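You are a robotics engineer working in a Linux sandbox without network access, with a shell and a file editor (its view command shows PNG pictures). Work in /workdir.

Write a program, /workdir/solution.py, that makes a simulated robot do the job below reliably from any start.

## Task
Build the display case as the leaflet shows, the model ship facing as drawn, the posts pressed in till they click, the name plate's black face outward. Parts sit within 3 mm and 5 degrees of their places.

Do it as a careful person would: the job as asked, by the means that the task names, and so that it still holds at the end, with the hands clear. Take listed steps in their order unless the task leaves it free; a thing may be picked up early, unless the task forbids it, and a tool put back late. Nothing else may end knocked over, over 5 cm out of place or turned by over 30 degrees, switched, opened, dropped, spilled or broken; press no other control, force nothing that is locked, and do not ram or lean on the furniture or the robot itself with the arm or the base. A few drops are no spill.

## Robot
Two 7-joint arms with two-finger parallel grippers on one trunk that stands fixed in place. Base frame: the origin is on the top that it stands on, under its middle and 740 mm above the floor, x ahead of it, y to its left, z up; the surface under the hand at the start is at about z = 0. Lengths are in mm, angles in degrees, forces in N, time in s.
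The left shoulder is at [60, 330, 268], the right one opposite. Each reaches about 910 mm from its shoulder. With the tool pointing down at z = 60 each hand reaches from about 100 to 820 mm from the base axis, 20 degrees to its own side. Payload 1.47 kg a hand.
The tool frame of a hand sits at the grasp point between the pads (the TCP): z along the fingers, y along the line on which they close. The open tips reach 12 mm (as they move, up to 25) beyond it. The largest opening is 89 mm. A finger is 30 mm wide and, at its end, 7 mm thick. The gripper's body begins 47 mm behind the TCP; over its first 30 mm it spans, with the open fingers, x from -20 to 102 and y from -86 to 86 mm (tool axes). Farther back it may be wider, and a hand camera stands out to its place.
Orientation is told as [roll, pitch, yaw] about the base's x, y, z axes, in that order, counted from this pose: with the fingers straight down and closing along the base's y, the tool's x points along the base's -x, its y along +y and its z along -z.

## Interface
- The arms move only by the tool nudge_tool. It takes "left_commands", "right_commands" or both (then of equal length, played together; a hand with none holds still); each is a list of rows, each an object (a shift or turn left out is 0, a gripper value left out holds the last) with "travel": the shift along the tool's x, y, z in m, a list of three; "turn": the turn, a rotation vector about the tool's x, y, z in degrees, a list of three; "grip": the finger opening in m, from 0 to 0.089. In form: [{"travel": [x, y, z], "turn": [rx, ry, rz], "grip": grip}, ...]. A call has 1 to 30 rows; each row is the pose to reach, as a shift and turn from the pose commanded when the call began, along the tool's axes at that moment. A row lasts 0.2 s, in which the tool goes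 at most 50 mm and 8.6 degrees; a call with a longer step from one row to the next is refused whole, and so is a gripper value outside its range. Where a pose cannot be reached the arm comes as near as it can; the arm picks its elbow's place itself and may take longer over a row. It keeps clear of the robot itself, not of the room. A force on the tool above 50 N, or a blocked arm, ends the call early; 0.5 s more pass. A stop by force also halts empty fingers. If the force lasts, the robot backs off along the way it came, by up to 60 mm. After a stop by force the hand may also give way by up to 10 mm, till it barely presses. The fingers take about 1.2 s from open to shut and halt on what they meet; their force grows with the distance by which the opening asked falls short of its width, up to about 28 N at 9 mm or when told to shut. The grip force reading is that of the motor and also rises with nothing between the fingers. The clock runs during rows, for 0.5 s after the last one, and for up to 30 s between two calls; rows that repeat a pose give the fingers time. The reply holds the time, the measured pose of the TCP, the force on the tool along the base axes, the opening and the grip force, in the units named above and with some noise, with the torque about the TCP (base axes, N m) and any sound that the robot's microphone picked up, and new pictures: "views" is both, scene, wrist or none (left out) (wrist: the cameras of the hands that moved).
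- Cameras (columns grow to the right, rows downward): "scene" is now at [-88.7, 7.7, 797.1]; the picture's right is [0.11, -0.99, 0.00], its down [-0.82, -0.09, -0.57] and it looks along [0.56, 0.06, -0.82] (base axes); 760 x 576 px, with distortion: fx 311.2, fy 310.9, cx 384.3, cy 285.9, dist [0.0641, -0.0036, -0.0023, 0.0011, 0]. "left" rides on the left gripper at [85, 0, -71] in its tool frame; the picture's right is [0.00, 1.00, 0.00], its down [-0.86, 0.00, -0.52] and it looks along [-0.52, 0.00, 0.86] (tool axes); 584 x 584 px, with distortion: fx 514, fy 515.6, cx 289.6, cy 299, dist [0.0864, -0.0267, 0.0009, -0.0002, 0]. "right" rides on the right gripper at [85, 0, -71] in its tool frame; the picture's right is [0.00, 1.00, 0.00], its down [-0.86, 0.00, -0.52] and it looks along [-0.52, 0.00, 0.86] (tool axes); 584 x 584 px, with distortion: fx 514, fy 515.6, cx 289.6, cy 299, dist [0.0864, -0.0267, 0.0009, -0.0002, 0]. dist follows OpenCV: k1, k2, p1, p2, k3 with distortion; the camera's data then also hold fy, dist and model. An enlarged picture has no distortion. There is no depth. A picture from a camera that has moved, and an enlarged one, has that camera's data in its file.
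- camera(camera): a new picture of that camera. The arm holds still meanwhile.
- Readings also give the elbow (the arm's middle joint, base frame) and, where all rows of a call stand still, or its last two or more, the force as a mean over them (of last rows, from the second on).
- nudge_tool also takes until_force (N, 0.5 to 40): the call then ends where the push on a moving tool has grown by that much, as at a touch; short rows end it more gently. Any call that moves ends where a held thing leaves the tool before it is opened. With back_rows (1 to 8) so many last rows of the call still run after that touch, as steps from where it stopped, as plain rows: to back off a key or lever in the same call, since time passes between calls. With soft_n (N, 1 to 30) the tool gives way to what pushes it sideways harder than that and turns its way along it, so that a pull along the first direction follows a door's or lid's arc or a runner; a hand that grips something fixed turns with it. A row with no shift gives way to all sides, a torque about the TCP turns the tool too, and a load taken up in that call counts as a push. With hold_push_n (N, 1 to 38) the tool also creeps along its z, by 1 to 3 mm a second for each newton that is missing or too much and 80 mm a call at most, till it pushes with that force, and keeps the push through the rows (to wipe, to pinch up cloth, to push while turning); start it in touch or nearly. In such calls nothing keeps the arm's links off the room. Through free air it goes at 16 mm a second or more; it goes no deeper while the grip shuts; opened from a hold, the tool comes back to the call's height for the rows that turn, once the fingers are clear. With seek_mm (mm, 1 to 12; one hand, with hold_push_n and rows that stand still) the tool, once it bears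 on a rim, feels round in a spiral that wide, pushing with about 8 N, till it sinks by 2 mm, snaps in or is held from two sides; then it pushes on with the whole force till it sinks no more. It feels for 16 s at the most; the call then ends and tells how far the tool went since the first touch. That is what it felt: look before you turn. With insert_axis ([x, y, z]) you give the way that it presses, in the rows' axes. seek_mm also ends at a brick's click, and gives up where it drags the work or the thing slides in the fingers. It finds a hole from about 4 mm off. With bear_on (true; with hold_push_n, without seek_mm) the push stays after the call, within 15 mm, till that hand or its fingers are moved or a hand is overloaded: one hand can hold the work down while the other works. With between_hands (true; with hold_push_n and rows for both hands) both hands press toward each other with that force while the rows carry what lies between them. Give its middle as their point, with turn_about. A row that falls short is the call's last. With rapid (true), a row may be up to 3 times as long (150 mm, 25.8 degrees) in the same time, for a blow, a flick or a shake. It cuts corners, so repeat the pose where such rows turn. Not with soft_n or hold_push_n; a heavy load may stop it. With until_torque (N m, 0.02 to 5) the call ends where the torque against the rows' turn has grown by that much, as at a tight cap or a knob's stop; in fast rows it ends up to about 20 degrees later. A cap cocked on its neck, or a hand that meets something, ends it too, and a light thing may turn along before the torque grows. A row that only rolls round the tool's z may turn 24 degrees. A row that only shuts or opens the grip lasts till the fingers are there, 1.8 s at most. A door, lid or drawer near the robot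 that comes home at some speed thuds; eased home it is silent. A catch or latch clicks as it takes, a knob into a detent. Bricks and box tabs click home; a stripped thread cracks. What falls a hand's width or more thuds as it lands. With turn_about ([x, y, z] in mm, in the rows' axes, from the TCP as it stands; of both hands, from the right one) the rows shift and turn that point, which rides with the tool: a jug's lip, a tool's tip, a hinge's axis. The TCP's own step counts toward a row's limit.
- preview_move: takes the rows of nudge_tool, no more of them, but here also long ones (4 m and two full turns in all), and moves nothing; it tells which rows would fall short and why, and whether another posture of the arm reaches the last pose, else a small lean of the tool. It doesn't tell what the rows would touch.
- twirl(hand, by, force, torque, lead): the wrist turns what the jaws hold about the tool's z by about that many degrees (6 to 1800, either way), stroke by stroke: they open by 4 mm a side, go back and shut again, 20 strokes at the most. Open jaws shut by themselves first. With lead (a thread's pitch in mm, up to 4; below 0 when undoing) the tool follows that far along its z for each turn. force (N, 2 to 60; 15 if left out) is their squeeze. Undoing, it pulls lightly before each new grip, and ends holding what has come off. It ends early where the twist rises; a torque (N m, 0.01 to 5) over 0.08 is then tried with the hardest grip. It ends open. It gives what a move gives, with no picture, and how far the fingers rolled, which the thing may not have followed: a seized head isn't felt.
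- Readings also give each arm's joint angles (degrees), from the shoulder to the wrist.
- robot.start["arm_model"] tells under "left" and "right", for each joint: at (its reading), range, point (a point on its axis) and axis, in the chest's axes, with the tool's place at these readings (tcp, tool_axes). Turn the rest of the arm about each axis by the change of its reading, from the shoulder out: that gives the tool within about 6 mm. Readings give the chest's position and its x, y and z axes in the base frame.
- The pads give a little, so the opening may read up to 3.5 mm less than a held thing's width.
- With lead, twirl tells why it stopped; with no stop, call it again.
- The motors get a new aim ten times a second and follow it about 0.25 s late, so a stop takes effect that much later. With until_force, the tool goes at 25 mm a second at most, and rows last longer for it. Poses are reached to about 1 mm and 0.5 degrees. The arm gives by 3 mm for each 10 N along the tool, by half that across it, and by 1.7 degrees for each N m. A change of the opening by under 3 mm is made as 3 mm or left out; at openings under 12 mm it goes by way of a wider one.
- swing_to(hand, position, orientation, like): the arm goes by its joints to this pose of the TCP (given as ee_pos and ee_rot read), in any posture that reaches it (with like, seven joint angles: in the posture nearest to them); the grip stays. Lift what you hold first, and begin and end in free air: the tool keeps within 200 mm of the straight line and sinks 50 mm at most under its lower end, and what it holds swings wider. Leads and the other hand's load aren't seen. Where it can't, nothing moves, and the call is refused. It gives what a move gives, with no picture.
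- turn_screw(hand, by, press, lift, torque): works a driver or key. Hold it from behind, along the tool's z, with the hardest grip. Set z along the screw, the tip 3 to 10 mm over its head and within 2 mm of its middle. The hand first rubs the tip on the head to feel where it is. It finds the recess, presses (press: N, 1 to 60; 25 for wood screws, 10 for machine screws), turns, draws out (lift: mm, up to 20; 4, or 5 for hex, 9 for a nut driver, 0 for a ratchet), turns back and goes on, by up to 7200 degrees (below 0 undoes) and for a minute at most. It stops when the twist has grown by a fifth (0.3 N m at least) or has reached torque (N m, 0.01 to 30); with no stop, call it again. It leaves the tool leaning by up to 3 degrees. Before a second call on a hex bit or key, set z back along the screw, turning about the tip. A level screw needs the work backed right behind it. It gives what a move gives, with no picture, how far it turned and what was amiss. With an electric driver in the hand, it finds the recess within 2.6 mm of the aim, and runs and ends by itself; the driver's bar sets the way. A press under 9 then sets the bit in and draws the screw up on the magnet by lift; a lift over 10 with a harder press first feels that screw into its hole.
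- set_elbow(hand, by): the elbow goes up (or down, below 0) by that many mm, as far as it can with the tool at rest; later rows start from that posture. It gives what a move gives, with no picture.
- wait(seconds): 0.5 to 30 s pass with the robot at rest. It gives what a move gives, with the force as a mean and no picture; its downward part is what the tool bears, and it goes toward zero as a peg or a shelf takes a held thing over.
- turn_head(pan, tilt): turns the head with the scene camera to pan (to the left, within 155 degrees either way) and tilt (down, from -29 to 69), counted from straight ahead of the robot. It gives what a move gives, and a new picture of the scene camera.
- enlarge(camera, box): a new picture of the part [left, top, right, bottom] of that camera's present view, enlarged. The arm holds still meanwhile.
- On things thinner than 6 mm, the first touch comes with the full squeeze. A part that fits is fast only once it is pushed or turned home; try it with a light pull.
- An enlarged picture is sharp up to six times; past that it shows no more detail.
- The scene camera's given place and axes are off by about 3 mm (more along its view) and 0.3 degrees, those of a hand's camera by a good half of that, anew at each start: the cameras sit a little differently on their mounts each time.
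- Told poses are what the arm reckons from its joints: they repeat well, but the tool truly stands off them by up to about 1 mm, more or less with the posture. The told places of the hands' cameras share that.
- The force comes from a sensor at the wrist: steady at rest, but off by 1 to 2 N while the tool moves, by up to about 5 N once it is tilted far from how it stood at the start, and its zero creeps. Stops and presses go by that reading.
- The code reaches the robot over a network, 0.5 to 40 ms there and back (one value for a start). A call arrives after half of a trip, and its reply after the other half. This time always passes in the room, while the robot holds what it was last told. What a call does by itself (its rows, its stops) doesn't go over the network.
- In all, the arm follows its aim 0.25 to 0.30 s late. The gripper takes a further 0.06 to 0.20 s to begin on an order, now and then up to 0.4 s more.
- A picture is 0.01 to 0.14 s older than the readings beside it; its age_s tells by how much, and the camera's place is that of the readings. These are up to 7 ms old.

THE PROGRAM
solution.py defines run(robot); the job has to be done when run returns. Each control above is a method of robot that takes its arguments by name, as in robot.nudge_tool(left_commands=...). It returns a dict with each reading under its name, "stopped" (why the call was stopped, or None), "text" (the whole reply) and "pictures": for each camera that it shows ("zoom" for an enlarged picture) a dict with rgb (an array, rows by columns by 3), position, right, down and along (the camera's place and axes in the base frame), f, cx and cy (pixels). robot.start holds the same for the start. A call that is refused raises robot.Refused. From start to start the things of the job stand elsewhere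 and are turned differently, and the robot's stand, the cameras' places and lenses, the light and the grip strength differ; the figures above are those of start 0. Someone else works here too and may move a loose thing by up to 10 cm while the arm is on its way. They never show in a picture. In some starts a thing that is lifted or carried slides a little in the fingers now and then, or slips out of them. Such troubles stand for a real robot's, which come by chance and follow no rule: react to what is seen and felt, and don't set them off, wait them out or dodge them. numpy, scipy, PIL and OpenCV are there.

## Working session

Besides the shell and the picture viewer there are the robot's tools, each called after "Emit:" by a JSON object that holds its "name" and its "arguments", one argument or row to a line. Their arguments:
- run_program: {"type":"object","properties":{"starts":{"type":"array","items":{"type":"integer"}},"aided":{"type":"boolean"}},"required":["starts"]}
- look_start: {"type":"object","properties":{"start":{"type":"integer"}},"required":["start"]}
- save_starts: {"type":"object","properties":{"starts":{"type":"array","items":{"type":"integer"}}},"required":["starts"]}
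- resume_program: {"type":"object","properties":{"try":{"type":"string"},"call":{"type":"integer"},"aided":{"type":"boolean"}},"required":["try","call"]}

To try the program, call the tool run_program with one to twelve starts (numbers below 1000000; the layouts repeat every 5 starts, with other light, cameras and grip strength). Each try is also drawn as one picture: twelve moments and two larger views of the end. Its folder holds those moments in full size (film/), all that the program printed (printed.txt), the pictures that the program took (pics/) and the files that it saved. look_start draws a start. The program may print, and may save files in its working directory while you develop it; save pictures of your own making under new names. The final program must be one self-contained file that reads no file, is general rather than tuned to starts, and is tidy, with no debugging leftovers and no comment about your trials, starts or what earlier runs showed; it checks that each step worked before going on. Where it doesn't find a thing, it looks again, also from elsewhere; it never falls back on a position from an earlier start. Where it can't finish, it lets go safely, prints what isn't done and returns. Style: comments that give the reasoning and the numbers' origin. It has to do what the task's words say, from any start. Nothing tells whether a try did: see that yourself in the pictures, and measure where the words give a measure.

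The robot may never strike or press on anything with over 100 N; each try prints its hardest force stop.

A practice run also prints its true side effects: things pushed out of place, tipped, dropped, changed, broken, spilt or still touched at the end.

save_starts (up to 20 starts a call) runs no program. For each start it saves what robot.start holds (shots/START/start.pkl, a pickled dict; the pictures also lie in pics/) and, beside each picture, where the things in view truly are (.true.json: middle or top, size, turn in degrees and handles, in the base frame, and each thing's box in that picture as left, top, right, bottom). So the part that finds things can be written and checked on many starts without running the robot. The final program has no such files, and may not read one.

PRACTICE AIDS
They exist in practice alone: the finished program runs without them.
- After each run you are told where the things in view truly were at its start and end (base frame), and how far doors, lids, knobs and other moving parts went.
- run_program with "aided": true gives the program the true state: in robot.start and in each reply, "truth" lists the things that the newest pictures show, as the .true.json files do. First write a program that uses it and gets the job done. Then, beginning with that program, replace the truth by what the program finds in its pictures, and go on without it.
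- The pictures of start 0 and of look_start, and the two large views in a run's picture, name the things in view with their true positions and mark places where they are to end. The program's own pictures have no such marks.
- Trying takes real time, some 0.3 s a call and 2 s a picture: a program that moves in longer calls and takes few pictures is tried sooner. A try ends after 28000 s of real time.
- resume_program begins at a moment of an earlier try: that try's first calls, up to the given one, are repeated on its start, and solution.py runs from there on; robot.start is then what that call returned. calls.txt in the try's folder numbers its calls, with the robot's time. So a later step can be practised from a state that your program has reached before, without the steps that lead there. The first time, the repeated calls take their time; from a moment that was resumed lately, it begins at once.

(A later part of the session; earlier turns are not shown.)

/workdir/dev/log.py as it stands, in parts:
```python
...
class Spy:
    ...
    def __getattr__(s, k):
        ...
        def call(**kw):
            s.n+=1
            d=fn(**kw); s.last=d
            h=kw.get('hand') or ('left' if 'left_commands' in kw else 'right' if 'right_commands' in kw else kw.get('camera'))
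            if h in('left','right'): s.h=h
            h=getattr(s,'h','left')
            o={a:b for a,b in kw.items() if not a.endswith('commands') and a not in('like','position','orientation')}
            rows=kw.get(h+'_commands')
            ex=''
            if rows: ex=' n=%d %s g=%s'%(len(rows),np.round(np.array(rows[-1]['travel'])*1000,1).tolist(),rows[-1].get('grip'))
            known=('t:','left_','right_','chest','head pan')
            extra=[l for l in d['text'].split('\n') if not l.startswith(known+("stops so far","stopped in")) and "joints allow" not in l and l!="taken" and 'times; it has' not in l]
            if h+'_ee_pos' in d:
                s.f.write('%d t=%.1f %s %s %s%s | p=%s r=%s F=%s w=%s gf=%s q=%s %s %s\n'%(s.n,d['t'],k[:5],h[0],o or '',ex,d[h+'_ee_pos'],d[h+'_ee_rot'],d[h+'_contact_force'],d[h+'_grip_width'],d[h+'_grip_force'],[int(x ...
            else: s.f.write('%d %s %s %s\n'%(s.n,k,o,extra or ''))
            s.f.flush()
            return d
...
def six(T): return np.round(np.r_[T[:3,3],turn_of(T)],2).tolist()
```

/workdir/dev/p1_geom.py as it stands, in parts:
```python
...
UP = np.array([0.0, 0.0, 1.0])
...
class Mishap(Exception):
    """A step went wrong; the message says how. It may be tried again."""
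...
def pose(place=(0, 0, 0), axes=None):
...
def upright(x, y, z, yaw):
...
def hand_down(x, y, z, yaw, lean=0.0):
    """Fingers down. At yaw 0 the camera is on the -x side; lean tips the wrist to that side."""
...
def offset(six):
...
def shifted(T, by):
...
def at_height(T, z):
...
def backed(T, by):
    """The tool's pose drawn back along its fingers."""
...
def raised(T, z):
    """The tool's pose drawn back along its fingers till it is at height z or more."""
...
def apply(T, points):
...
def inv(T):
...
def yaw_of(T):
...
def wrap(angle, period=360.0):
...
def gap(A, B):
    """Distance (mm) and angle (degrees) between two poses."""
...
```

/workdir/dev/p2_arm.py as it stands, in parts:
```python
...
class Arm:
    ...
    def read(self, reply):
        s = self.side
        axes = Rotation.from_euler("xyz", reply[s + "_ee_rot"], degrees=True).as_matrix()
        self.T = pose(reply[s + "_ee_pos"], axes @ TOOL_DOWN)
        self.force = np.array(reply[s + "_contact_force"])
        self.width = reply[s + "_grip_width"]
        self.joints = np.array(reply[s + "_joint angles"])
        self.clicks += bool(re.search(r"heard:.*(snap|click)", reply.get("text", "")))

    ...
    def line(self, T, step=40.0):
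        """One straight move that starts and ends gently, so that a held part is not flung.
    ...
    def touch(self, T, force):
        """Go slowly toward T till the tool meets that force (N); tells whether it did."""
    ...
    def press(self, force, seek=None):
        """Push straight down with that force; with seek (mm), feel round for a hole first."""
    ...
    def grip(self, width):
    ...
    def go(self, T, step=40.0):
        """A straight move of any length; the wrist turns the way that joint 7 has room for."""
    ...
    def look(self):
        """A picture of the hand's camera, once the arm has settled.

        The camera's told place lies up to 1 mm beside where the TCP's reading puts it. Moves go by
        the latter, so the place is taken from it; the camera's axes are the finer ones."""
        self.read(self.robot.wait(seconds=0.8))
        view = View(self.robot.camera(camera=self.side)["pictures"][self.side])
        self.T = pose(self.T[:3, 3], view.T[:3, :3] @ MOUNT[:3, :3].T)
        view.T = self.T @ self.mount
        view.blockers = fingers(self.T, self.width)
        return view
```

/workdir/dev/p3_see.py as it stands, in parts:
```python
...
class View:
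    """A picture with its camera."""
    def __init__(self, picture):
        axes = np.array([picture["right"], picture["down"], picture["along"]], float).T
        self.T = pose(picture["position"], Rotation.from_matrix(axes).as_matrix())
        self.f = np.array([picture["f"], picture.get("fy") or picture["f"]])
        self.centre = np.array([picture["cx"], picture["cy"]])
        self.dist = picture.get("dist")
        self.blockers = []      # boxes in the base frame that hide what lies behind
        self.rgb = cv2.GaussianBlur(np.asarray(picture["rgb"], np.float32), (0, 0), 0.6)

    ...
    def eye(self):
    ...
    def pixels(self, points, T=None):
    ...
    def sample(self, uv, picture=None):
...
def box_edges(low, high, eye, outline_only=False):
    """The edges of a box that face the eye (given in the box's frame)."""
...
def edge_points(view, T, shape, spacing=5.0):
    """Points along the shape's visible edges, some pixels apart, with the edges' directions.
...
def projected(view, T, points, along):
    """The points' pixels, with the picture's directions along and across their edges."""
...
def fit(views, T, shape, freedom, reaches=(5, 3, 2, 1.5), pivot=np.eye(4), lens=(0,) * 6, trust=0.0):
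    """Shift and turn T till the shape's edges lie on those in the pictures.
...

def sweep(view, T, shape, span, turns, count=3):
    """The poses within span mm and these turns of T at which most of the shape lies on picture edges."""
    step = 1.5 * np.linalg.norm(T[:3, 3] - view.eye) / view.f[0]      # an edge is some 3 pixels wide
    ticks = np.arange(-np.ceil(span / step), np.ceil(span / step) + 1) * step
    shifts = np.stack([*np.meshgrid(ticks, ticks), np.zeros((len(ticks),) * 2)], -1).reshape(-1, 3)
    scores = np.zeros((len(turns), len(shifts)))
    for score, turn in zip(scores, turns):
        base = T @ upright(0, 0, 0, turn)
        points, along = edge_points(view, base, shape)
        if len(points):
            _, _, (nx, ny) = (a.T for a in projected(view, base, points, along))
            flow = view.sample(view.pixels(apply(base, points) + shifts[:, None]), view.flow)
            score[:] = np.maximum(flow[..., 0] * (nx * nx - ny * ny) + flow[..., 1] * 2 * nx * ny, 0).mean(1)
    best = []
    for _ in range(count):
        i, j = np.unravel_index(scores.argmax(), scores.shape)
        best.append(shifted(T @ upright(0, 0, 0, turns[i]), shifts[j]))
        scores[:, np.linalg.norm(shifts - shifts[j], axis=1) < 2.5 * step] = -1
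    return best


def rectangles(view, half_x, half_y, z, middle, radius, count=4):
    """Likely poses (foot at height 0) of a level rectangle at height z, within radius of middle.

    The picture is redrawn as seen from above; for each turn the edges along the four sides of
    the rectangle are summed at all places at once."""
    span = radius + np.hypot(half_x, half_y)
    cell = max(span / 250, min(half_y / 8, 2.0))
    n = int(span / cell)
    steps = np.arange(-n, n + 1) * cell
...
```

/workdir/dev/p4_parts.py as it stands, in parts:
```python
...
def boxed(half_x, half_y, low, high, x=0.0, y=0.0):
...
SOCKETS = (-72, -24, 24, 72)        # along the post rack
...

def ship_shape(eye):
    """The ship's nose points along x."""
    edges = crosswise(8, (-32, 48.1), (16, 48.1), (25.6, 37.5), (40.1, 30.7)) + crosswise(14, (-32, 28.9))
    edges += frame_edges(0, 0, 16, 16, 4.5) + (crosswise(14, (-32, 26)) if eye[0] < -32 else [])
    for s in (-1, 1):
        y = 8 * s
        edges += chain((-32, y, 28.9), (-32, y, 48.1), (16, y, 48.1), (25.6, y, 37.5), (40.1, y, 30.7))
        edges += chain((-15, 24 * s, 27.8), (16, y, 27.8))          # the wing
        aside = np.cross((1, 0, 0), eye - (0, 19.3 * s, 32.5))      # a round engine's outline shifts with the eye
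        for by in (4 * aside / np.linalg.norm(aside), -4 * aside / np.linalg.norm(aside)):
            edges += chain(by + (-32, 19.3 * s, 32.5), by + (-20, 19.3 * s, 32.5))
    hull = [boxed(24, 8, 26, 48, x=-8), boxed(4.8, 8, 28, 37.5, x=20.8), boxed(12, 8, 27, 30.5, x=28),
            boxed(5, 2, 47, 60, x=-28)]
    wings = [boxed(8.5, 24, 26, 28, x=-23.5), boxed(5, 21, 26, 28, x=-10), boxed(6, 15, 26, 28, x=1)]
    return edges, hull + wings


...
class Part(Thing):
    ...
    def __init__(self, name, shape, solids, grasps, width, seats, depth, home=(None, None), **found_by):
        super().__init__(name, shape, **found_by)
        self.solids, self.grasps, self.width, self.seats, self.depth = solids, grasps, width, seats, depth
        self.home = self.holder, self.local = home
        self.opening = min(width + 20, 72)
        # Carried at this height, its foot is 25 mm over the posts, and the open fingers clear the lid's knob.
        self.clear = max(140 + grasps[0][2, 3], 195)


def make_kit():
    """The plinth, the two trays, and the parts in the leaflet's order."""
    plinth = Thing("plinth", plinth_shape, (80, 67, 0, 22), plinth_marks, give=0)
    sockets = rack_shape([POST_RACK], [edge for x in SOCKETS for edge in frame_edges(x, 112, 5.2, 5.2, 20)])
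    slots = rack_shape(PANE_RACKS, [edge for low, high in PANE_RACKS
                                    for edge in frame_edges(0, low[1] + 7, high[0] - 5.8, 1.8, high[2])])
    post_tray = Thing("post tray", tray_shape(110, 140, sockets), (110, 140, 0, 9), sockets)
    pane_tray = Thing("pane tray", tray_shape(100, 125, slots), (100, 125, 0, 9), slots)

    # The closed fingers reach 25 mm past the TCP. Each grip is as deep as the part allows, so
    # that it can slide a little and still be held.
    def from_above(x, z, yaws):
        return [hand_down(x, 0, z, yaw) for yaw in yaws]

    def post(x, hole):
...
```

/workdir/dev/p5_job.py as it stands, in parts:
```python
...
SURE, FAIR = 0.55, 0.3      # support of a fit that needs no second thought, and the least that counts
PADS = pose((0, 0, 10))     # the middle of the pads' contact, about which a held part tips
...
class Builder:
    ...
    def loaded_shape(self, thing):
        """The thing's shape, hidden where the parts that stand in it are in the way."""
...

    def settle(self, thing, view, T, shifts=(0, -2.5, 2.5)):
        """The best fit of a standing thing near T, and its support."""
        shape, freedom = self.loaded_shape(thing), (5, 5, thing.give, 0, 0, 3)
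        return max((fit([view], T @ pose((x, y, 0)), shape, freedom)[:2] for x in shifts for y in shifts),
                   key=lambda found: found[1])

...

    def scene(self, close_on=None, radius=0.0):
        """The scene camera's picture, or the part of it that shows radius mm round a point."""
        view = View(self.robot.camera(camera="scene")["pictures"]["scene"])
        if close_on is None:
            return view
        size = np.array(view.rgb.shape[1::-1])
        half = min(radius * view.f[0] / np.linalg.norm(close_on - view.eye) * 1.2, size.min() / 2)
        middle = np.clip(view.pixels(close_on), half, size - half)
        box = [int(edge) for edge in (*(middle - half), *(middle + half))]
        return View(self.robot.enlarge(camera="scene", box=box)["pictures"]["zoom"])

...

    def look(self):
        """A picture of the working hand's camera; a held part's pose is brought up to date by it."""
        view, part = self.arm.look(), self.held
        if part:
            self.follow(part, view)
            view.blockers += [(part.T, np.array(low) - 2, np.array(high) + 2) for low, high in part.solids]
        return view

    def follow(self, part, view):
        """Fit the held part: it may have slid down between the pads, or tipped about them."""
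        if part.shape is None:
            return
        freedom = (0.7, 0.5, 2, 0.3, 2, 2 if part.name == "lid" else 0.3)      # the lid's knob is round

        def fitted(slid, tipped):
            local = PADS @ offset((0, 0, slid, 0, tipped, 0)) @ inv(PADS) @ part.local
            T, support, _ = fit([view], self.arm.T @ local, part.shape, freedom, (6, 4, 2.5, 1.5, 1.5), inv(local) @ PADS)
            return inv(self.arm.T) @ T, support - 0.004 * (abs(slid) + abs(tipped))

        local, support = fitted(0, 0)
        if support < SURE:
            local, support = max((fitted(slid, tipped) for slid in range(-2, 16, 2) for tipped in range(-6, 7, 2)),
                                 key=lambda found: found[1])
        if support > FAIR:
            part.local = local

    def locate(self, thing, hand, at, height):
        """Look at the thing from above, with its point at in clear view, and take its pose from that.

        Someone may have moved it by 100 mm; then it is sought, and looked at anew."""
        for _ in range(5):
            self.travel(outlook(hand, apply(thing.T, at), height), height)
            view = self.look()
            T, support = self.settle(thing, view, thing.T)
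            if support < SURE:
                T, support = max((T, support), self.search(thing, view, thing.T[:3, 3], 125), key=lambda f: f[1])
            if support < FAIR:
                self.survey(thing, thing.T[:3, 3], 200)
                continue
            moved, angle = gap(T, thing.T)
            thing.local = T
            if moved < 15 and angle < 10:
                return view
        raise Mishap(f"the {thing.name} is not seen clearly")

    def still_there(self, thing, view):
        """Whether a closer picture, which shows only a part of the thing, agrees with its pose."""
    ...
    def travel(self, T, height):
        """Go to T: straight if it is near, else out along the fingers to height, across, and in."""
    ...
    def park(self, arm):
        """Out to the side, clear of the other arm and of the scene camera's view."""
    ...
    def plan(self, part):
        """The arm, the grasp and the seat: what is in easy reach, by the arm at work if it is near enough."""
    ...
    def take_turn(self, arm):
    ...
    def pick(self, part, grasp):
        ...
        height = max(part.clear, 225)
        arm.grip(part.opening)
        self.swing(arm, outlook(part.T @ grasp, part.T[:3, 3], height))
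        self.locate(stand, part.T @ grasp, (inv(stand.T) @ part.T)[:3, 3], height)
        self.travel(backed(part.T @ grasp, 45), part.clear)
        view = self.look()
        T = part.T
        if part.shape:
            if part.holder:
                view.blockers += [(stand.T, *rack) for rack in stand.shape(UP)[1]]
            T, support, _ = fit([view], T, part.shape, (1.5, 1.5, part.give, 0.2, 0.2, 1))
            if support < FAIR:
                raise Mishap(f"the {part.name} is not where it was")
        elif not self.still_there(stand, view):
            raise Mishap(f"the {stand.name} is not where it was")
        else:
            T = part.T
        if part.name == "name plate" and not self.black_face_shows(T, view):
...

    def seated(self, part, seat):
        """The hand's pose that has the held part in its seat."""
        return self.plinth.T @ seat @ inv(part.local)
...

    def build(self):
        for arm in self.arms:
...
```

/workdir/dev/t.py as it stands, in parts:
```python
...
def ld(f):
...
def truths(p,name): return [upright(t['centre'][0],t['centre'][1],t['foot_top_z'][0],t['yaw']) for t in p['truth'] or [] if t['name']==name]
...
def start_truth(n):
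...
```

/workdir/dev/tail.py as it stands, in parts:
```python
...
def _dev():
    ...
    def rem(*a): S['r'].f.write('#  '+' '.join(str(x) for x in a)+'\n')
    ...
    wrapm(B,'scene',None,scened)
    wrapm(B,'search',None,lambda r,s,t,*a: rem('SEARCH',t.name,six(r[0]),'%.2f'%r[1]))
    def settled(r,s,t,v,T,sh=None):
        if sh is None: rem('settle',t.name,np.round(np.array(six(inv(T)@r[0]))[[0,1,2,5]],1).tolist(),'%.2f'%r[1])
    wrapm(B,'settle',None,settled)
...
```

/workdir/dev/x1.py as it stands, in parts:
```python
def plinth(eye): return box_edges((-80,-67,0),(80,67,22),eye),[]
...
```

```bash
cd /workdir; python3 - <<'E'
f='dev/p3_see.py'; s=open(f).read()
old=s[s.index("def sweep("):s.index("def rectangles(")]
new='''def likeness(view, T, shape, shifts=np.zeros((1, 3))):
    """For each shift of T, how well (0 to 1) the picture's edges run along the shape's."""
    points, along = edge_points(view, T, shape, spacing=4.0)
    if not len(points):
        return np.zeros(len(shifts))
    nx, ny = projected(view, T, points, along)[2].T
    flow = view.sample(view.pixels(apply(T, points) + shifts[:, None]), view.flow)
    return np.maximum(flow[..., 0] * (nx * nx - ny * ny) + flow[..., 1] * 2 * nx * ny, 0).mean(1)


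def sweep(view, poses, shape, ways, count=4):
    """The likeliest places of the shape: any of the poses, shifted by up to both ways (vectors, mm) to and fro."""
    step = 1.5 * np.linalg.norm(poses[0][:3, 3] - view.eye) / view.f[0]      # an edge is some 3 pixels wide
    shares = [np.linspace(-1, 1, 2 * int(np.ceil(np.linalg.norm(way) / step)) + 1) for way in ways]
    shifts = np.stack(np.meshgrid(*shares), -1).reshape(-1, 2) @ np.array(ways, float)
    scores = np.array([likeness(view, T, shape, shifts) for T in poses])
    best = []
    for _ in range(count):
        i, j = np.unravel_index(scores.argmax(), scores.shape)
        best.append(shifted(poses[i], shifts[j]))
        scores[:, np.linalg.norm(shifts - shifts[j], axis=1) < 2.5 * step] = -1
    return best


'''
s=s.replace(old,new)
s=s.replace("""        self.blockers = []      #""","""        self.doubt = 5.0        # mm by which the camera may stand off its told place, along its view
        self.blockers = []      #""")
open(f,'w').write(s)

f='dev/p2_arm.py'; s=open(f).read()
s=s.replace("""        view.T = self.T @ self.mount
""","""        view.T, view.doubt = self.T @ self.mount, 0.0 if self.calibrated else 3.0
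""")
s=s.replace("""        self.force = np.array(reply[s + "_contact_force"])
""","""        self.force = np.array(reply[s + "_contact_force"])
        self.torque = np.array(reply[s + "_torque"])
""")
open(f,'w').write(s)

f='dev/p4_parts.py'; s=open(f).read()
s=s.replace('''def ship_shape''','''def posts_in_rack(eye):
    return [edge for x in SOCKETS for edge in box_edges(*boxed(7, 7, 20, 110, x, 112), eye, outline_only=True)], []


def ship_shape''').replace("(110, 140, 0, 9), sockets)","(110, 140, 0, 9), posts_in_rack)")
s=s.replace("""        self.opening = min(width + 20, 72)
""","""        self.opening = min(width + 20, 72)
        self.seat = None            # the seat that it is on its way to
        self.placed = False         # let go in that seat
        self.down = False           # felt to be all the way in
""").replace("self.home = self.holder, self.local = home","self.holder, self.local = home")
open(f,'w').write(s)

f='dev/p5_job.py'; s=open(f).read()
old=s[s.index("    def settle("):s.index("    def scene(")]
new='''    def floor(self, point):
        """The height of what a loose part stands on there: a tray's floor or the table."""
        for tray in (self.post_tray, self.pane_tray):
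            if tray.T is not None and (np.abs(apply(inv(tray.T), point)[:2]) < tray.top[:2]).all():
                return 5.0
        return 0.0

    def settle(self, thing, view, T, span=20.0):
        """The best fit of a standing thing within span mm of T, and its support."""
        shape = self.loaded_shape(thing)
        if thing.holder is None:
            T = at_height(T, self.floor(T[:3, 3]) if isinstance(thing, Part) else 0.0)
        poses = [T @ upright(0, 0, 0, turn) for turn in (-1.6, -0.8, 0, 0.8, 1.6)]
        return max((fit([view], rough, shape, (2, 2, thing.give, 0, 0, 1), (3, 2, 1.5), lens=(0, 0, view.doubt, 0, 0, 0))[:2]
                    for rough in sweep(view, poses, shape, span * np.eye(3)[:2])), key=lambda found: found[1])

    def search(self, thing, view, middle, radius):
        """The best fit of a standing thing within radius of middle, and its support."""
        half_x, half_y, x, z = thing.top
        foot = self.floor(middle) if isinstance(thing, Part) else 0.0
        found = [(0.0, np.eye(4), 0.0)]
        for rough in rectangles(view, half_x, half_y, foot + z, middle, radius):
            for turn in (0, 180):
                T, support = self.settle(thing, view, rough @ upright(0, 0, 0, turn) @ pose((-x, 0, 0)), span=5)
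                marks = likeness(view, T, thing.marks or thing.shape)[0]
                as_before = thing.T is not None and gap(T, thing.T)[1] < 45
                found.append((support + 2 * marks + 0.15 * as_before, T, support))
        return max(found, key=lambda f: f[0])[1:]

'''
s=s.replace(old,new)
old=s[s.index("    def follow("):s.index("    def locate(")]
new='''    def follow(self, part, view):
        """Fit the held part: it may have slid between the pads, or tipped about them."""
        if part.shape is None:
            return
        hand = self.arm.T
        freedom = (0.7, 0.5, 2, 0.3, 2, 2 if part.name == "lid" else 0.3)      # the lid's knob is round

        def fitted(T, reaches):
            T, support, _ = fit([view], T, part.shape, freedom, reaches, inv(T) @ hand @ PADS)
            return T, support - 0.004 * sum(gap(T, part.T))

        T, support = fitted(part.T, (6, 4, 2.5, 1.5, 1.5))
        for along_pads in (2, 20):
            if support < (SURE if along_pads == 2 else FAIR):
                poses = [hand @ PADS @ offset((0, 0, 7, 0, tipped, 0)) @ inv(PADS) @ part.local
                         for tipped in np.arange(-9, 9.1, 0.75)]
                rough = sweep(view, poses, part.shape, (along_pads * hand[:3, 0], 14 * hand[:3, 2]), count=6)
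                T, support = max((T, support), *(fitted(R, (3, 2, 1.5, 1.5)) for R in rough), key=lambda f: f[1])
        if support > FAIR:
            part.local = inv(hand) @ T

'''
s=s.replace(old,new)
s=s.replace("""            T, support, _ = fit([view], T, part.shape, (1.5, 1.5, part.give, 0.2, 0.2, 1))
            if support < FAIR:""","""            T, support = self.settle(part, view, T, span=5)
            if support < FAIR:""")
s=s.replace("""            if part.holder:
                view.blockers += [(stand.T, *rack) for rack in stand.shape(UP)[1]]""","""            if part.holder in (self.post_tray, self.pane_tray):
                view.blockers += [(stand.T, *rack) for rack in stand.shape(UP)[1]]""")
old=s[s.index("    def seated("):s.index("    def build(")]
new='''    def seated(self, part):
        """The hand's pose that has the held part in its seat."""
        return self.plinth.T @ part.seat @ inv(part.local)

    def carry(self, part):
        """Bring the part to 4 mm over its seat's mouth."""
        arm = self.arm
        for _ in range(3):
            self.locate(self.plinth, self.seated(part), (0, 0, 22), max(part.clear, 225))
            # The leaning hand comes in along its fingers, under the lid's edge; 25 mm leave room for a slide.
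            self.travel(backed(shifted(self.seated(part), UP * (part.depth + 4)), 25), part.clear)
            if self.still_there(self.plinth, self.look()):
                break
        arm.touch(shifted(self.seated(part), UP * (part.depth + 4)), 4)

    def sink(self, part, enough):
        """Lower the part till it bears; gives how far over its seat it has stopped.

        A part that lands on a mouth's bevel is led in by it under a somewhat firmer push."""
        goal = self.seated(part)
        for force in (5, 8, 12):
            self.arm.touch(shifted(goal, -4 * UP), force)
            if self.arm.z - goal[2, 3] < enough:
                break
        return self.arm.z - goal[2, 3]

    def insert(self, part):
        arm, clicks = self.arm, self.arm.clicks
        enough = 4.0 if part.name == "post" else 2.5        # a post bears on its catch 1 to 2.5 mm over its seat
        short = self.sink(part, enough)
        if part.shape is None:
            # A pane that went most of the way is in its grooves; if it stops early, it has slid.
            if short > 30:
                raise Mishap(f"the {part.name} does not enter its grooves")
            part.down = short < enough
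            return
        for feel in (False, True):
            if short > enough:
                if feel:
                    arm.press(10, seek=4)
                self.look()
                short = arm.z - self.seated(part)[2, 3]
        if short > enough:
            raise Mishap(f"the {part.name} stops {short:.0f} mm over its seat")
        if part.name == "post":
            for force in (14, 18, 22):
                if arm.clicks == clicks:
                    arm.press(force)
        part.down = part.name != "post" or arm.clicks > clicks

    def release(self, part):
        arm = self.arm
        arm.grip(part.opening)
        part.holder, part.local, part.placed = self.plinth, part.seat, True
        arm.line(backed(arm.aim, 45), step=15)

    def press_home(self, part):
        """Press on the part's top with the shut fingertips, which also tells its height."""
        arm, clicks = self.arm, self.arm.clicks
        top = 104 if part.name == "post" else 90
        T = hand_down(*apply(part.T, (0, 0, top + 25.1)), yaw_of(arm.aim) + 180)
        arm.go(at_height(arm.aim, T[2, 3] + 35))
        arm.grip(0)
        arm.go(shifted(T, 35 * UP))
        arm.touch(shifted(T, -4 * UP), 6)
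        if part.name == "post":
            for force in (16, 22, 30):
                if arm.clicks == clicks:
                    arm.press(force)
        over = arm.z - T[2, 3]
        arm.line(shifted(arm.aim, 20 * UP), step=15)
        if abs(over) > 2.5:
            raise Mishap(f"the {part.name} does not go home")
        part.down = True

    def inspect(self, part):
        """See that a part sits in its seat (the task allows 3 mm and 5 degrees); if not, it is to be taken again."""
        view = self.locate(self.plinth, self.arm.aim, (0, 0, 22), 225)
        T = self.settle(part, view, part.T, span=8)[0]
        T, support, _ = fit([view], T, part.shape, (2, 2, 1, 1, 1, 2), (3, 2, 1.5))
        far, angle = gap(T, part.T)
        if support < FAIR or far > 2.5 or angle > 4:
            part.placed = False
            raise Mishap(f"the {part.name} is not seen in its seat")

    def fit_in(self, part):
        if not part.placed:
            if not self.held:
                arm, grasp, part.seat = self.plan(part)
                self.take_turn(arm)
                self.pick(part, grasp)
            self.carry(part)
            self.insert(part)
            self.release(part)
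        if not part.down:
            self.press_home(part)
        if part.name in ("ship", "lid", "name plate"):
            self.inspect(part)

    def recover(self, part):
        """Get into a state from which the part can be tried again."""
        arm = self.arm
        if self.held and abs(arm.width - part.width) < 2:
            arm.go(shifted(arm.aim, UP * min(part.depth + 5, max(part.clear - arm.z, 0))), step=10)
            return
        if self.held:
            arm.grip(part.opening)
            self.look()
            self.park(arm)
            self.scene()
            self.scene(arm.T[:3, 3] * (1, 0.2, 0), 300)
            raise Mishap("lost")
        if arm:
            arm.grip(part.opening)
            arm.go(raised(arm.aim, part.clear))

'''
s=s.replace(old,new)
open(f,'w').write(s)
f='dev/tail.py'; s=open(f).read()
s=s.replace("""    def settled(r,s,t,v,T,sh=None):
        if sh is None:""","""    def settled(r,s,t,v,T,span=20):
        if __import__('sys')._getframe(2).f_code.co_name!='search':""")
open(f,'w').write(s)
f='dev/log.py'; s=open(f).read()
s=s.replace("F=%s w=%s","F=%s M=%s w=%s").replace("d[h+'_contact_force'],","d[h+'_contact_force'],d[h+'_torque'],")
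open(f,'w').write(s)
E
dev/mk; cat > /tmp/a.py <<'E'
exec(open('/workdir/dev/t.py').read())
B=Builder.__new__(Builder)
for run in ['012_start11','012_start12']+['013_start%d'%i for i in range(11,16)]:
    B.plinth,B.post_tray,B.pane_tray,B.parts=make_kit()
    st=start_truth(int(run.split('start')[1])); seen=set()
    for f in sorted(glob.glob(f'/workdir/runs/{run}/s*.pk')):
        p=ld(f[:-3]); tag=p['tag'][7:]
        th={'plinth':B.plinth,'post tray':B.post_tray,'pane tray':B.pane_tray,'ship':B.parts[0],'lid':B.parts[-2]}.get(tag)
        if th is None: continue
        v=View(p); Tt=truths(st,{'ship':'model ship','lid':'case lid'}.get(tag,tag))[0]
        if (tag,round(v.f[0],-2)) in seen: continue
        seen.add((tag,round(v.f[0],-2)))
        raw=p.get('dist') is not None
        t0=time.time()
        B.post_tray.local=truths(st,'post tray')[0] if tag in('ship','lid') else None
        if raw and tag in('ship','lid'): continue
        mid,rad=(np.array([480.,0,0]),650) if raw else (B.post_tray.T[:3,3],220) if tag in('ship','lid') and v.f[0]<1500 else (Tt[:3,3],25)
        T,s=B.search(th,v,mid,rad)
        print(run,tag,'raw ' if raw else 'zoom',rad,(T-Tt)[:2,3].round(0),round(wrap(yaw_of(T)-yaw_of(Tt))),'%.2f'%s,'%.1fs'%(time.time()-t0))
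E
python3 /tmp/a.py
```

```text
012_start11 plinth raw  650 [-7.  3.] -1 0.73 2.5s
012_start11 plinth zoom 25 [-6. -1.] 0 0.65 1.1s
012_start11 post tray raw  650 [-10.   1.] 0 0.92 3.3s
012_start11 post tray zoom 25 [-13.  -2.] 0 0.56 2.1s
012_start11 pane tray raw  650 [-8.  4.] 0 0.76 4.4s
012_start11 pane tray zoom 25 [-7. -1.] 0 0.80 3.3s
012_start11 ship zoom 220 [-8. -2.] 0 0.65 2.4s
012_start11 ship zoom 25 [-9. -4.] -6 0.28 2.4s
012_start12 plinth raw  650 [ -78. -198.] 16 0.66 2.0s
012_start12 plinth zoom 25 [4. 4.] 0 0.65 0.9s
012_start12 post tray raw  650 [7. 6.] 1 0.93 3.2s
012_start12 post tray zoom 25 [6. 5.] 0 0.82 1.8s
012_start12 pane tray raw  650 [4. 5.] -1 0.69 3.7s
012_start12 pane tray zoom 25 [4. 4.] 0 0.86 2.6s
012_start12 ship zoom 220 [6. 3.] 1 0.73 1.9s
012_start12 ship zoom 25 [6. 2.] 0 0.51 1.8s
013_start11 plinth raw  650 [-7.  2.] -1 0.77 1.8s
013_start11 plinth zoom 25 [-19. -11.] 100 0.30 0.7s
013_start11 plinth zoom 25 [-4.  3.] 0 0.69 0.8s
013_start11 post tray raw  650 [-5.  2.] 0 0.74 2.4s
013_start11 post tray zoom 25 [-6.  1.] 0 0.52 1.6s
013_start11 pane tray raw  650 [-5.  5.] 0 0.61 3.2s
013_start11 pane tray zoom 25 [-5.  3.] 0 0.74 2.5s
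013_start11 ship zoom 220 [-6. -0.] 0 0.60 1.9s
013_start11 ship zoom 25 [-5.  1.] 0 0.58 2.1s
013_start12 plinth raw  650 [ -78. -198.] 16 0.69 2.2s
013_start12 plinth zoom 25 [4. 4.] 0 0.65 0.7s
013_start12 post tray raw  650 [7. 6.] 1 0.93 2.2s
013_start12 post tray zoom 25 [6. 5.] 0 0.81 1.3s
013_start12 pane tray raw  650 [4. 5.] -1 0.70 3.0s
013_start12 pane tray zoom 25 [4. 4.] 0 0.86 2.3s
013_start12 ship zoom 220 [6. 3.] 1 0.73 1.9s
013_start12 ship zoom 25 [6. 2.] 0 0.51 1.8s
013_start13 plinth raw  650 [ 1. -8.] 1 0.87 1.5s
013_start13 plinth zoom 25 [-1. -8.] 1 0.80 0.7s
013_start13 post tray raw  650 [-1. -8.] 0 0.87 2.3s
013_start13 post tray zoom 25 [ -6. -11.] 0 0.63 1.4s
013_start13 pane tray raw  650 [ 0. -9.] 0 0.58 3.3s
013_start13 pane tray zoom 25 [-0. -8.] 0 0.76 2.3s
013_start13 pane tray zoom 25 [-0. -8.] 0 0.81 2.4s
013_start13 ship zoom 220 [-2. -8.] 1 0.74 1.9s
013_start13 ship zoom 25 [-2. -9.] 1 0.59 1.7s
013_start13 ship zoom 220 [ -3. -10.] 1 0.76 1.8s
013_start13 ship zoom 220 [ -3. -10.] 1 0.71 1.7s
013_start14 plinth raw  650 [-1. -2.] 0 0.89 1.6s
013_start14 plinth zoom 25 [-2. -2.] 0 0.80 0.6s
013_start14 post tray raw  650 [-2. -2.] 1 0.81 2.1s
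013_start14 post tray zoom 25 [-3. -1.] 0 0.84 1.3s
013_start14 pane tray raw  650 [-1. -2.] 0 0.66 3.0s
013_start14 pane tray zoom 25 [-1. -1.] 0 0.84 2.4s
013_start14 ship zoom 220 [-4. -2.] 2 0.79 2.0s
013_start14 ship zoom 25 [-3. -1.] 1 0.51 1.9s
013_start14 lid zoom 220 [-3. -1.] -179 0.69 1.2s
013_start14 lid zoom 25 [-3. -1.] 1 0.77 1.0s
013_start15 plinth raw  650 [-3. -0.] -1 0.89 1.5s
013_start15 plinth zoom 25 [-5. -2.] 0 0.82 0.6s
013_start15 post tray raw  650 [-3. -2.] 0 0.90 2.1s
013_start15 post tray zoom 25 [-4. -1.] -1 0.85 1.3s
013_start15 pane tray raw  650 [-6.  1.] 0 0.67 3.0s
013_start15 pane tray zoom 25 [-6. -2.] 0 0.82 2.3s
013_start15 ship zoom 220 [-5. -3.] 2 0.74 2.1s
013_start15 ship zoom 25 [-5. -4.] 0 0.57 1.9s
013_start15 lid zoom 220 [-4. -2.] 179 0.84 1.3s
013_start15 lid zoom 25 [-5. -1.] -1 0.83 1.4s
```

```bash
cd /workdir; python3 - <<'E'
f='dev/p5_job.py'; s=open(f).read()
old=s[s.index("    def search("):s.index("    def look(")]
new='''    def search(self, thing, view, middle, radius):
        """Fits of a standing thing within radius of middle, as (pose, support, worth), the best first."""
        half_x, half_y, x, z = thing.top
        foot = self.floor(middle) if isinstance(thing, Part) else 0.0
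        found = []
        for rough in rectangles(view, half_x, half_y, foot + z, middle, radius):
            ways = []
            for turn in (0, 180):
                T, support = self.settle(thing, view, rough @ upright(0, 0, 0, turn) @ pose((-x, 0, 0)), span=5)
                as_before = thing.T is not None and gap(T, thing.T)[1] < 45
                ways.append((T, support, likeness(view, T, thing.marks or thing.shape)[0] + 0.08 * as_before))
            T, support, marks = max(ways, key=lambda way: way[1] + 2 * way[2])
            found.append((T, support, support + marks))
        return sorted(found, key=lambda f: -f[2]) or [(pose(middle), 0.0, 0.0)]

    def scene(self, close_on=None, radius=0.0):
        """The scene camera's picture, or the part of it that shows radius mm round a point."""
        view = View(self.robot.camera(camera="scene")["pictures"]["scene"])
        if close_on is None:
            return view
        size = np.array(view.rgb.shape[1::-1])
        # A box of under 130 pixels would be enlarged beyond what is sharp.
        half = np.clip(radius * view.f[0] / np.linalg.norm(close_on - view.eye) * 1.2, 65, size.min() / 2)
        middle = np.clip(view.pixels(close_on), half, size - half)
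        box = [int(edge) for edge in (*(middle - half), *(middle + half))]
        return View(self.robot.enlarge(camera="scene", box=box)["pictures"]["zoom"])

    def survey(self, thing, middle, radius):
        """Find a thing with the scene camera, turning the head if the present view fails."""
        if self.arm:
            self.park(self.arm)
        size = np.hypot(*thing.top[:2])
        toward = np.degrees(np.arctan2(middle[1], middle[0]))
        for pan in (None, toward, toward + 30, toward - 30):
            if pan is not None:
                self.robot.turn_head(pan=float(pan), tilt=55.0)
            # A wide search is only rough, so each place that comes near the best gets an enlarged picture.
            wide = self.search(thing, self.scene(middle if radius < 300 else None, radius + size), middle, radius)
            close = [self.search(thing, self.scene(T[:3, 3], size + 40), T[:3, 3], 25)[0]
                     for T, _, worth in wide if worth > wide[0][2] - 0.3]
            T, support, _ = max(close, key=lambda found: found[2])
            if support > (SURE + FAIR) / 2:
                thing.holder, thing.local = None, T
                return
        raise Mishap(f"the {thing.name} is nowhere to be seen")

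'''
s=s.replace(old,new)
s=s.replace("T, support = max((T, support), self.search(thing, view, thing.T[:3, 3], 125), key=lambda f: f[1])","T, support = max((T, support), self.search(thing, view, thing.T[:3, 3], 125)[0][:2], key=lambda f: f[1])")
open(f,'w').write(s)
f='dev/tail.py'; s=open(f).read()
s=s.replace("""rem('SEARCH',t.name,six(r[0]),'%.2f'%r[1]))""","""rem('SEARCH',t.name,np.round(np.array(six(r[0][0]))[[0,1,5]]).tolist(),' '.join('%.2f/%.2f'%x[1:] for x in r)))""")
open(f,'w').write(s)
E
dev/mk
cat > dev/sm <<'E'
#!/usr/bin/env python3
"""summary of runs: mishaps, low supports, slides"""
import sys,re,glob
for d in sorted(sum((glob.glob('/workdir/runs/'+a+'*') for a in sys.argv[1:]),[])):
    out=[];tag='';n=0;low={}
    try: L=open(d+'/log.txt').read().split('\n')
    except FileNotFoundError: print(d,'no log'); continue
    for l in L:
        if not l.startswith('#'):
            if l: n=l.split()[0]
            continue
        if not l.startswith('#  '): tag=l[2:]; continue
        w=l.split()
        if w[1]=='MISHAP': out.append(f'  @{n} {tag}: {l[10:150]}')
        if w[1] in('settle','fit','follow') and tag!='cal':
            s=float(w[-1]); k=w[1]+' '+w[2]; low[k]=min(low.get(k,9),s)
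            v=[float(x) for x in re.findall(r'\[([^]]*)\]',l)[0].split(',')]
            if w[1]=='follow' and max(map(abs,v))>1.5: out.append(f'  @{n} slide {l[10:]}')
            if w[1]=='fit' and w[2]=='inspect' and max(map(abs,v))>1.2: out.append(f'  @{n} {tag} {l[7:]}')
        if w[1]=='short' and (float(w[2])>3 or float(w[2])<-2): out.append(f'  @{n} {tag} short {w[2]}')
    print(d.split('/')[-1],n,'calls; low:',' '.join(f'{k}={v:.2f}' for k,v in low.items() if v<.55)); print('\n'.join(out[:14]))
E
chmod +x dev/sm
```

```text
(no output)
```

Emit:
{"name": "run_program", "arguments": {
  "starts": [11,12,13,14,15],
  "aided": true
}}

```text
start 11: the program ran to its end; ended at 541 s after 380 calls; force stops 0; side effects: none; picture: runs/014_start11/film.png
truly, at the start (base frame, mm): plinth middle [480.0, 190.0, 11.0], turned 42.0 degrees; star backdrop middle [194.0, 50.0, 53.0], turned 56.0 degrees; wide pane middle [230.0, 26.0, 53.0], turned 56.0 degrees; narrow pane middle [265.0, 2.0, 53.0], turned 56.0 degrees; narrow pane middle [301.0, -22.0, 53.0], turned 56.0 degrees; name plate middle [337.0, -46.0, 20.0], turned 56.0 degrees; model ship middle [699.0, 302.0, 35.0], turned 48.0 degrees; case lid middle [619.0, 373.0, 20.0], turned 48.0 degrees; corner post middle [499.0, 384.0, 60.0], turned 48.0 degrees; corner post middle [531.0, 420.0, 60.0], turned 48.0 degrees; corner post middle [564.0, 456.0, 60.0], turned 48.0 degrees; corner post middle [596.0, 491.0, 60.0], turned 48.0 degrees; display case leaflet middle [322.0, 489.0, 133.0], turned 55.0 degrees; pane tray middle [265.0, 2.0, 11.0], turned 56.0 degrees; post tray middle [630.0, 363.0, 10.0], turned 48.0 degrees
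truly, at the end (base frame, mm): plinth middle [480.0, 190.0, 11.0], turned 42.0 degrees; star backdrop middle [447.0, 226.0, 67.0], turned -138.0 degrees; wide pane middle [503.0, 164.0, 67.0], turned -138.0 degrees; narrow pane middle [521.0, 237.0, 67.0], turned 132.0 degrees; narrow pane middle [429.0, 153.0, 67.0], turned 132.0 degrees; name plate middle [517.0, 148.0, 26.0], turned 42.0 degrees; model ship middle [475.0, 196.0, 46.0], turned 42.0 degrees; case lid middle [476.0, 195.0, 122.0], turned 42.0 degrees; corner post middle [401.0, 185.0, 62.0], turned 42.0 degrees; corner post middle [493.0, 268.0, 62.0], turned 42.0 degrees; corner post middle [457.0, 123.0, 62.0], turned 42.0 degrees; corner post middle [549.0, 206.0, 62.0], turned 42.0 degrees; display case leaflet middle [322.0, 489.0, 133.0], turned 55.0 degrees; post tray middle [630.0, 363.0, 10.0], turned 48.0 degrees

start 12: the program ran to its end; ended at 637 s after 466 calls; force stops 0; side effects: none; picture: runs/014_start12/film.png
truly, at the start (base frame, mm): plinth middle [447.0, 121.0, 11.0], turned 74.0 degrees; star backdrop middle [350.0, -102.0, 53.0], turned 91.0 degrees; wide pane middle [393.0, -102.0, 53.0], turned 91.0 degrees; narrow pane middle [436.0, -101.0, 53.0], turned 91.0 degrees; narrow pane middle [479.0, -101.0, 53.0], turned 91.0 degrees; name plate middle [522.0, -100.0, 20.0], turned 91.0 degrees; model ship middle [526.0, 362.0, 35.0], turned 89.0 degrees; case lid middle [418.0, 362.0, 20.0], turned 89.0 degrees; corner post middle [322.0, 291.0, 60.0], turned 89.0 degrees; corner post middle [322.0, 339.0, 60.0], turned 89.0 degrees; corner post middle [323.0, 387.0, 60.0], turned 89.0 degrees; corner post middle [323.0, 435.0, 60.0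], turned 89.0 degrees; pane tray middle [435.0, -101.0, 11.0], turned 91.0 degrees; post tray middle [434.0, 362.0, 10.0], turned 89.0 degrees; display case leaflet middle [165.0, -9.0, 133.0], turned 90.0 degrees
truly, at the end (base frame, mm): plinth middle [445.0, 125.0, 11.0], turned 74.0 degrees; star backdrop middle [397.0, 138.0, 67.0], turned 74.0 degrees; wide pane middle [479.0, 115.0, 67.0], turned 74.0 degrees; narrow pane middle [456.0, 187.0, 67.0], turned 164.0 degrees; narrow pane middle [421.0, 68.0, 67.0], turned 164.0 degrees; name plate middle [522.0, -100.0, 20.0], turned 91.0 degrees; model ship middle [439.0, 128.0, 46.0], turned 74.0 degrees; case lid middle [439.0, 127.0, 122.0], turned 74.0 degrees; corner post middle [381.0, 79.0, 62.0], turned 74.0 degrees; corner post middle [415.0, 198.0, 62.0], turned 74.0 degrees; corner post middle [461.0, 56.0, 62.0], turned 74.0 degrees; corner post middle [496.0, 175.0, 62.0], turned 74.0 degrees; post tray middle [434.0, 362.0, 10.0], turned 89.0 degrees; pane tray middle [435.0, -101.0, 11.0], turned 91.0 degrees; display case leaflet middle [165.0, -9.0, 133.0], turned 90.0 degrees
name plate: the plinth is not seen clearly
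name plate: the plinth is not seen clearly
name plate: the plinth is not seen clearly
name plate: the plinth is not seen clearly
name plate: the plinth is not seen clearly
Not done: the plinth is not seen clearly

start 13: the program ran to its end; ended at 504 s after 348 calls; force stops 0; side effects: none; picture: runs/014_start13/film.png
truly, at the start (base frame, mm): plinth middle [408.0, 36.0, 11.0], turned 96.0 degrees; star backdrop middle [361.0, -203.0, 53.0], turned 88.0 degrees; wide pane middle [404.0, -205.0, 53.0], turned 88.0 degrees; narrow pane middle [447.0, -207.0, 53.0], turned 88.0 degrees; narrow pane middle [490.0, -209.0, 53.0], turned 88.0 degrees; name plate middle [533.0, -210.0, 20.0], turned 88.0 degrees; model ship middle [546.0, 263.0, 35.0], turned 89.0 degrees; case lid middle [438.0, 263.0, 20.0], turned 89.0 degrees; corner post middle [341.0, 192.0, 60.0], turned 89.0 degrees; corner post middle [341.0, 240.0, 60.0], turned 89.0 degrees; corner post middle [342.0, 288.0, 60.0], turned 89.0 degrees; corner post middle [342.0, 336.0, 60.0], turned 89.0 degrees; pane tray middle [446.0, -207.0, 11.0], turned 88.0 degrees; display case leaflet middle [178.0, 38.0, 133.0], turned 95.0 degrees; post tray middle [454.0, 263.0, 10.0], turned 89.0 degrees
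truly, at the end (base frame, mm): plinth middle [408.0, 36.0, 11.0], turned 97.0 degrees; star backdrop middle [360.0, 30.0, 67.0], turned 97.0 degrees; wide pane middle [443.0, 40.0, 67.0], turned 97.0 degrees; narrow pane middle [394.0, 97.0, 67.0], turned 7.0 degrees; narrow pane middle [408.0, -27.0, 67.0], turned 7.0 degrees; name plate middle [532.0, -210.0, 20.0], turned 88.0 degrees; model ship middle [401.0, 36.0, 46.0], turned 97.0 degrees; case lid middle [438.0, 262.0, 20.0], turned 89.0 degrees; corner post middle [367.0, -32.0, 62.0], turned 7.0 degrees; corner post middle [352.0, 91.0, 62.0], turned 7.0 degrees; corner post middle [450.0, -22.0, 62.0], turned 7.0 degrees; corner post middle [436.0, 101.0, 62.0], turned 97.0 degrees; post tray middle [453.0, 263.0, 10.0], turned 89.0 degrees; pane tray middle [445.0, -207.0, 11.0], turned 88.0 degrees
lid: stopped in row 6 (left hand): the held thing left the tool; the commanded pose is now the measured one
Not done: lost

start 14: the program ran to its end; ended at 562 s after 394 calls; force stops 0; side effects: none; picture: runs/014_start14/film.png
truly, at the start (base frame, mm): plinth middle [395.0, -6.0, 11.0], turned 93.0 degrees; star backdrop middle [359.0, -216.0, 53.0], turned 86.0 degrees; wide pane middle [401.0, -219.0, 53.0], turned 86.0 degrees; narrow pane middle [444.0, -222.0, 53.0], turned 86.0 degrees; narrow pane middle [487.0, -225.0, 53.0], turned 86.0 degrees; name plate middle [530.0, -228.0, 20.0], turned 86.0 degrees; model ship middle [520.0, 249.0, 35.0], turned 85.0 degrees; case lid middle [412.0, 257.0, 20.0], turned 85.0 degrees; corner post middle [311.0, 193.0, 60.0], turned 85.0 degrees; corner post middle [315.0, 241.0, 60.0], turned 85.0 degrees; corner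 post middle [319.0, 289.0, 60.0], turned 85.0 degrees; corner post middle [322.0, 337.0, 60.0], turned 85.0 degrees; post tray middle [428.0, 256.0, 10.0], turned 85.0 degrees; pane tray middle [443.0, -222.0, 11.0], turned 86.0 degrees; display case leaflet middle [164.0, -40.0, 133.0], turned 90.0 degrees
truly, at the end (base frame, mm): plinth middle [395.0, -7.0, 11.0], turned 93.0 degrees; star backdrop middle [347.0, -9.0, 67.0], turned 93.0 degrees; wide pane middle [430.0, -5.0, 67.0], turned 93.0 degrees; narrow pane middle [386.0, 55.0, 67.0], turned 3.0 degrees; narrow pane middle [392.0, -69.0, 67.0], turned 3.0 degrees; name plate middle [451.0, -4.0, 26.0], turned 93.0 degrees; model ship middle [389.0, -6.0, 46.0], turned 93.0 degrees; case lid middle [389.0, -7.0, 122.0], turned 93.0 degrees; corner post middle [350.0, -71.0, 62.0], turned 3.0 degrees; corner post middle [343.0, 53.0, 62.0], turned 3.0 degrees; corner post middle [434.0, -67.0, 62.0], turned 3.0 degrees; corner post middle [427.0, 57.0, 62.0], turned 93.0 degrees; post tray middle [428.0, 256.0, 10.0], turned 85.0 degrees; pane tray middle [443.0, -222.0, 11.0], turned 86.0 degrees

start 15: the program ran to its end; ended at 575 s after 397 calls; force stops 0; side effects: none; picture: runs/014_start15/film.png
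truly, at the start (base frame, mm): plinth middle [438.0, 8.0, 11.0], turned 95.0 degrees; star backdrop middle [359.0, -219.0, 53.0], turned 93.0 degrees; wide pane middle [402.0, -216.0, 53.0], turned 93.0 degrees; narrow pane middle [445.0, -214.0, 53.0], turned 93.0 degrees; narrow pane middle [488.0, -212.0, 53.0], turned 93.0 degrees; name plate middle [531.0, -210.0, 20.0], turned 93.0 degrees; model ship middle [546.0, 260.0, 35.0], turned 87.0 degrees; case lid middle [438.0, 265.0, 20.0], turned 87.0 degrees; corner post middle [338.0, 199.0, 60.0], turned 87.0 degrees; corner post middle [340.0, 247.0, 60.0], turned 87.0 degrees; corner post middle [343.0, 295.0, 60.0], turned 87.0 degrees; corner post middle [346.0, 343.0, 60.0], turned 87.0 degrees; pane tray middle [444.0, -214.0, 11.0], turned 93.0 degrees; display case leaflet middle [188.0, 60.0, 133.0], turned 90.0 degrees; post tray middle [454.0, 264.0, 10.0], turned 87.0 degrees
truly, at the end (base frame, mm): plinth middle [439.0, 9.0, 11.0], turned 95.0 degrees; star backdrop middle [390.0, 5.0, 67.0], turned 95.0 degrees; wide pane middle [474.0, 12.0, 67.0], turned 95.0 degrees; narrow pane middle [426.0, 70.0, 67.0], turned 5.0 degrees; narrow pane middle [437.0, -54.0, 67.0], turned 5.0 degrees; name plate middle [495.0, 14.0, 26.0], turned 95.0 degrees; model ship middle [432.0, 9.0, 46.0], turned 95.0 degrees; case lid middle [432.0, 8.0, 122.0], turned 95.0 degrees; corner post middle [395.0, -58.0, 62.0], turned 5.0 degrees; corner post middle [384.0, 66.0, 62.0], turned 95.0 degrees; corner post middle [479.0, -50.0, 62.0], turned 5.0 degrees; corner post middle [468.0, 73.0, 62.0], turned 95.0 degrees; post tray middle [454.0, 264.0, 10.0], turned 87.0 degrees; pane tray middle [444.0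, -214.0, 11.0], turned 93.0 degrees
```

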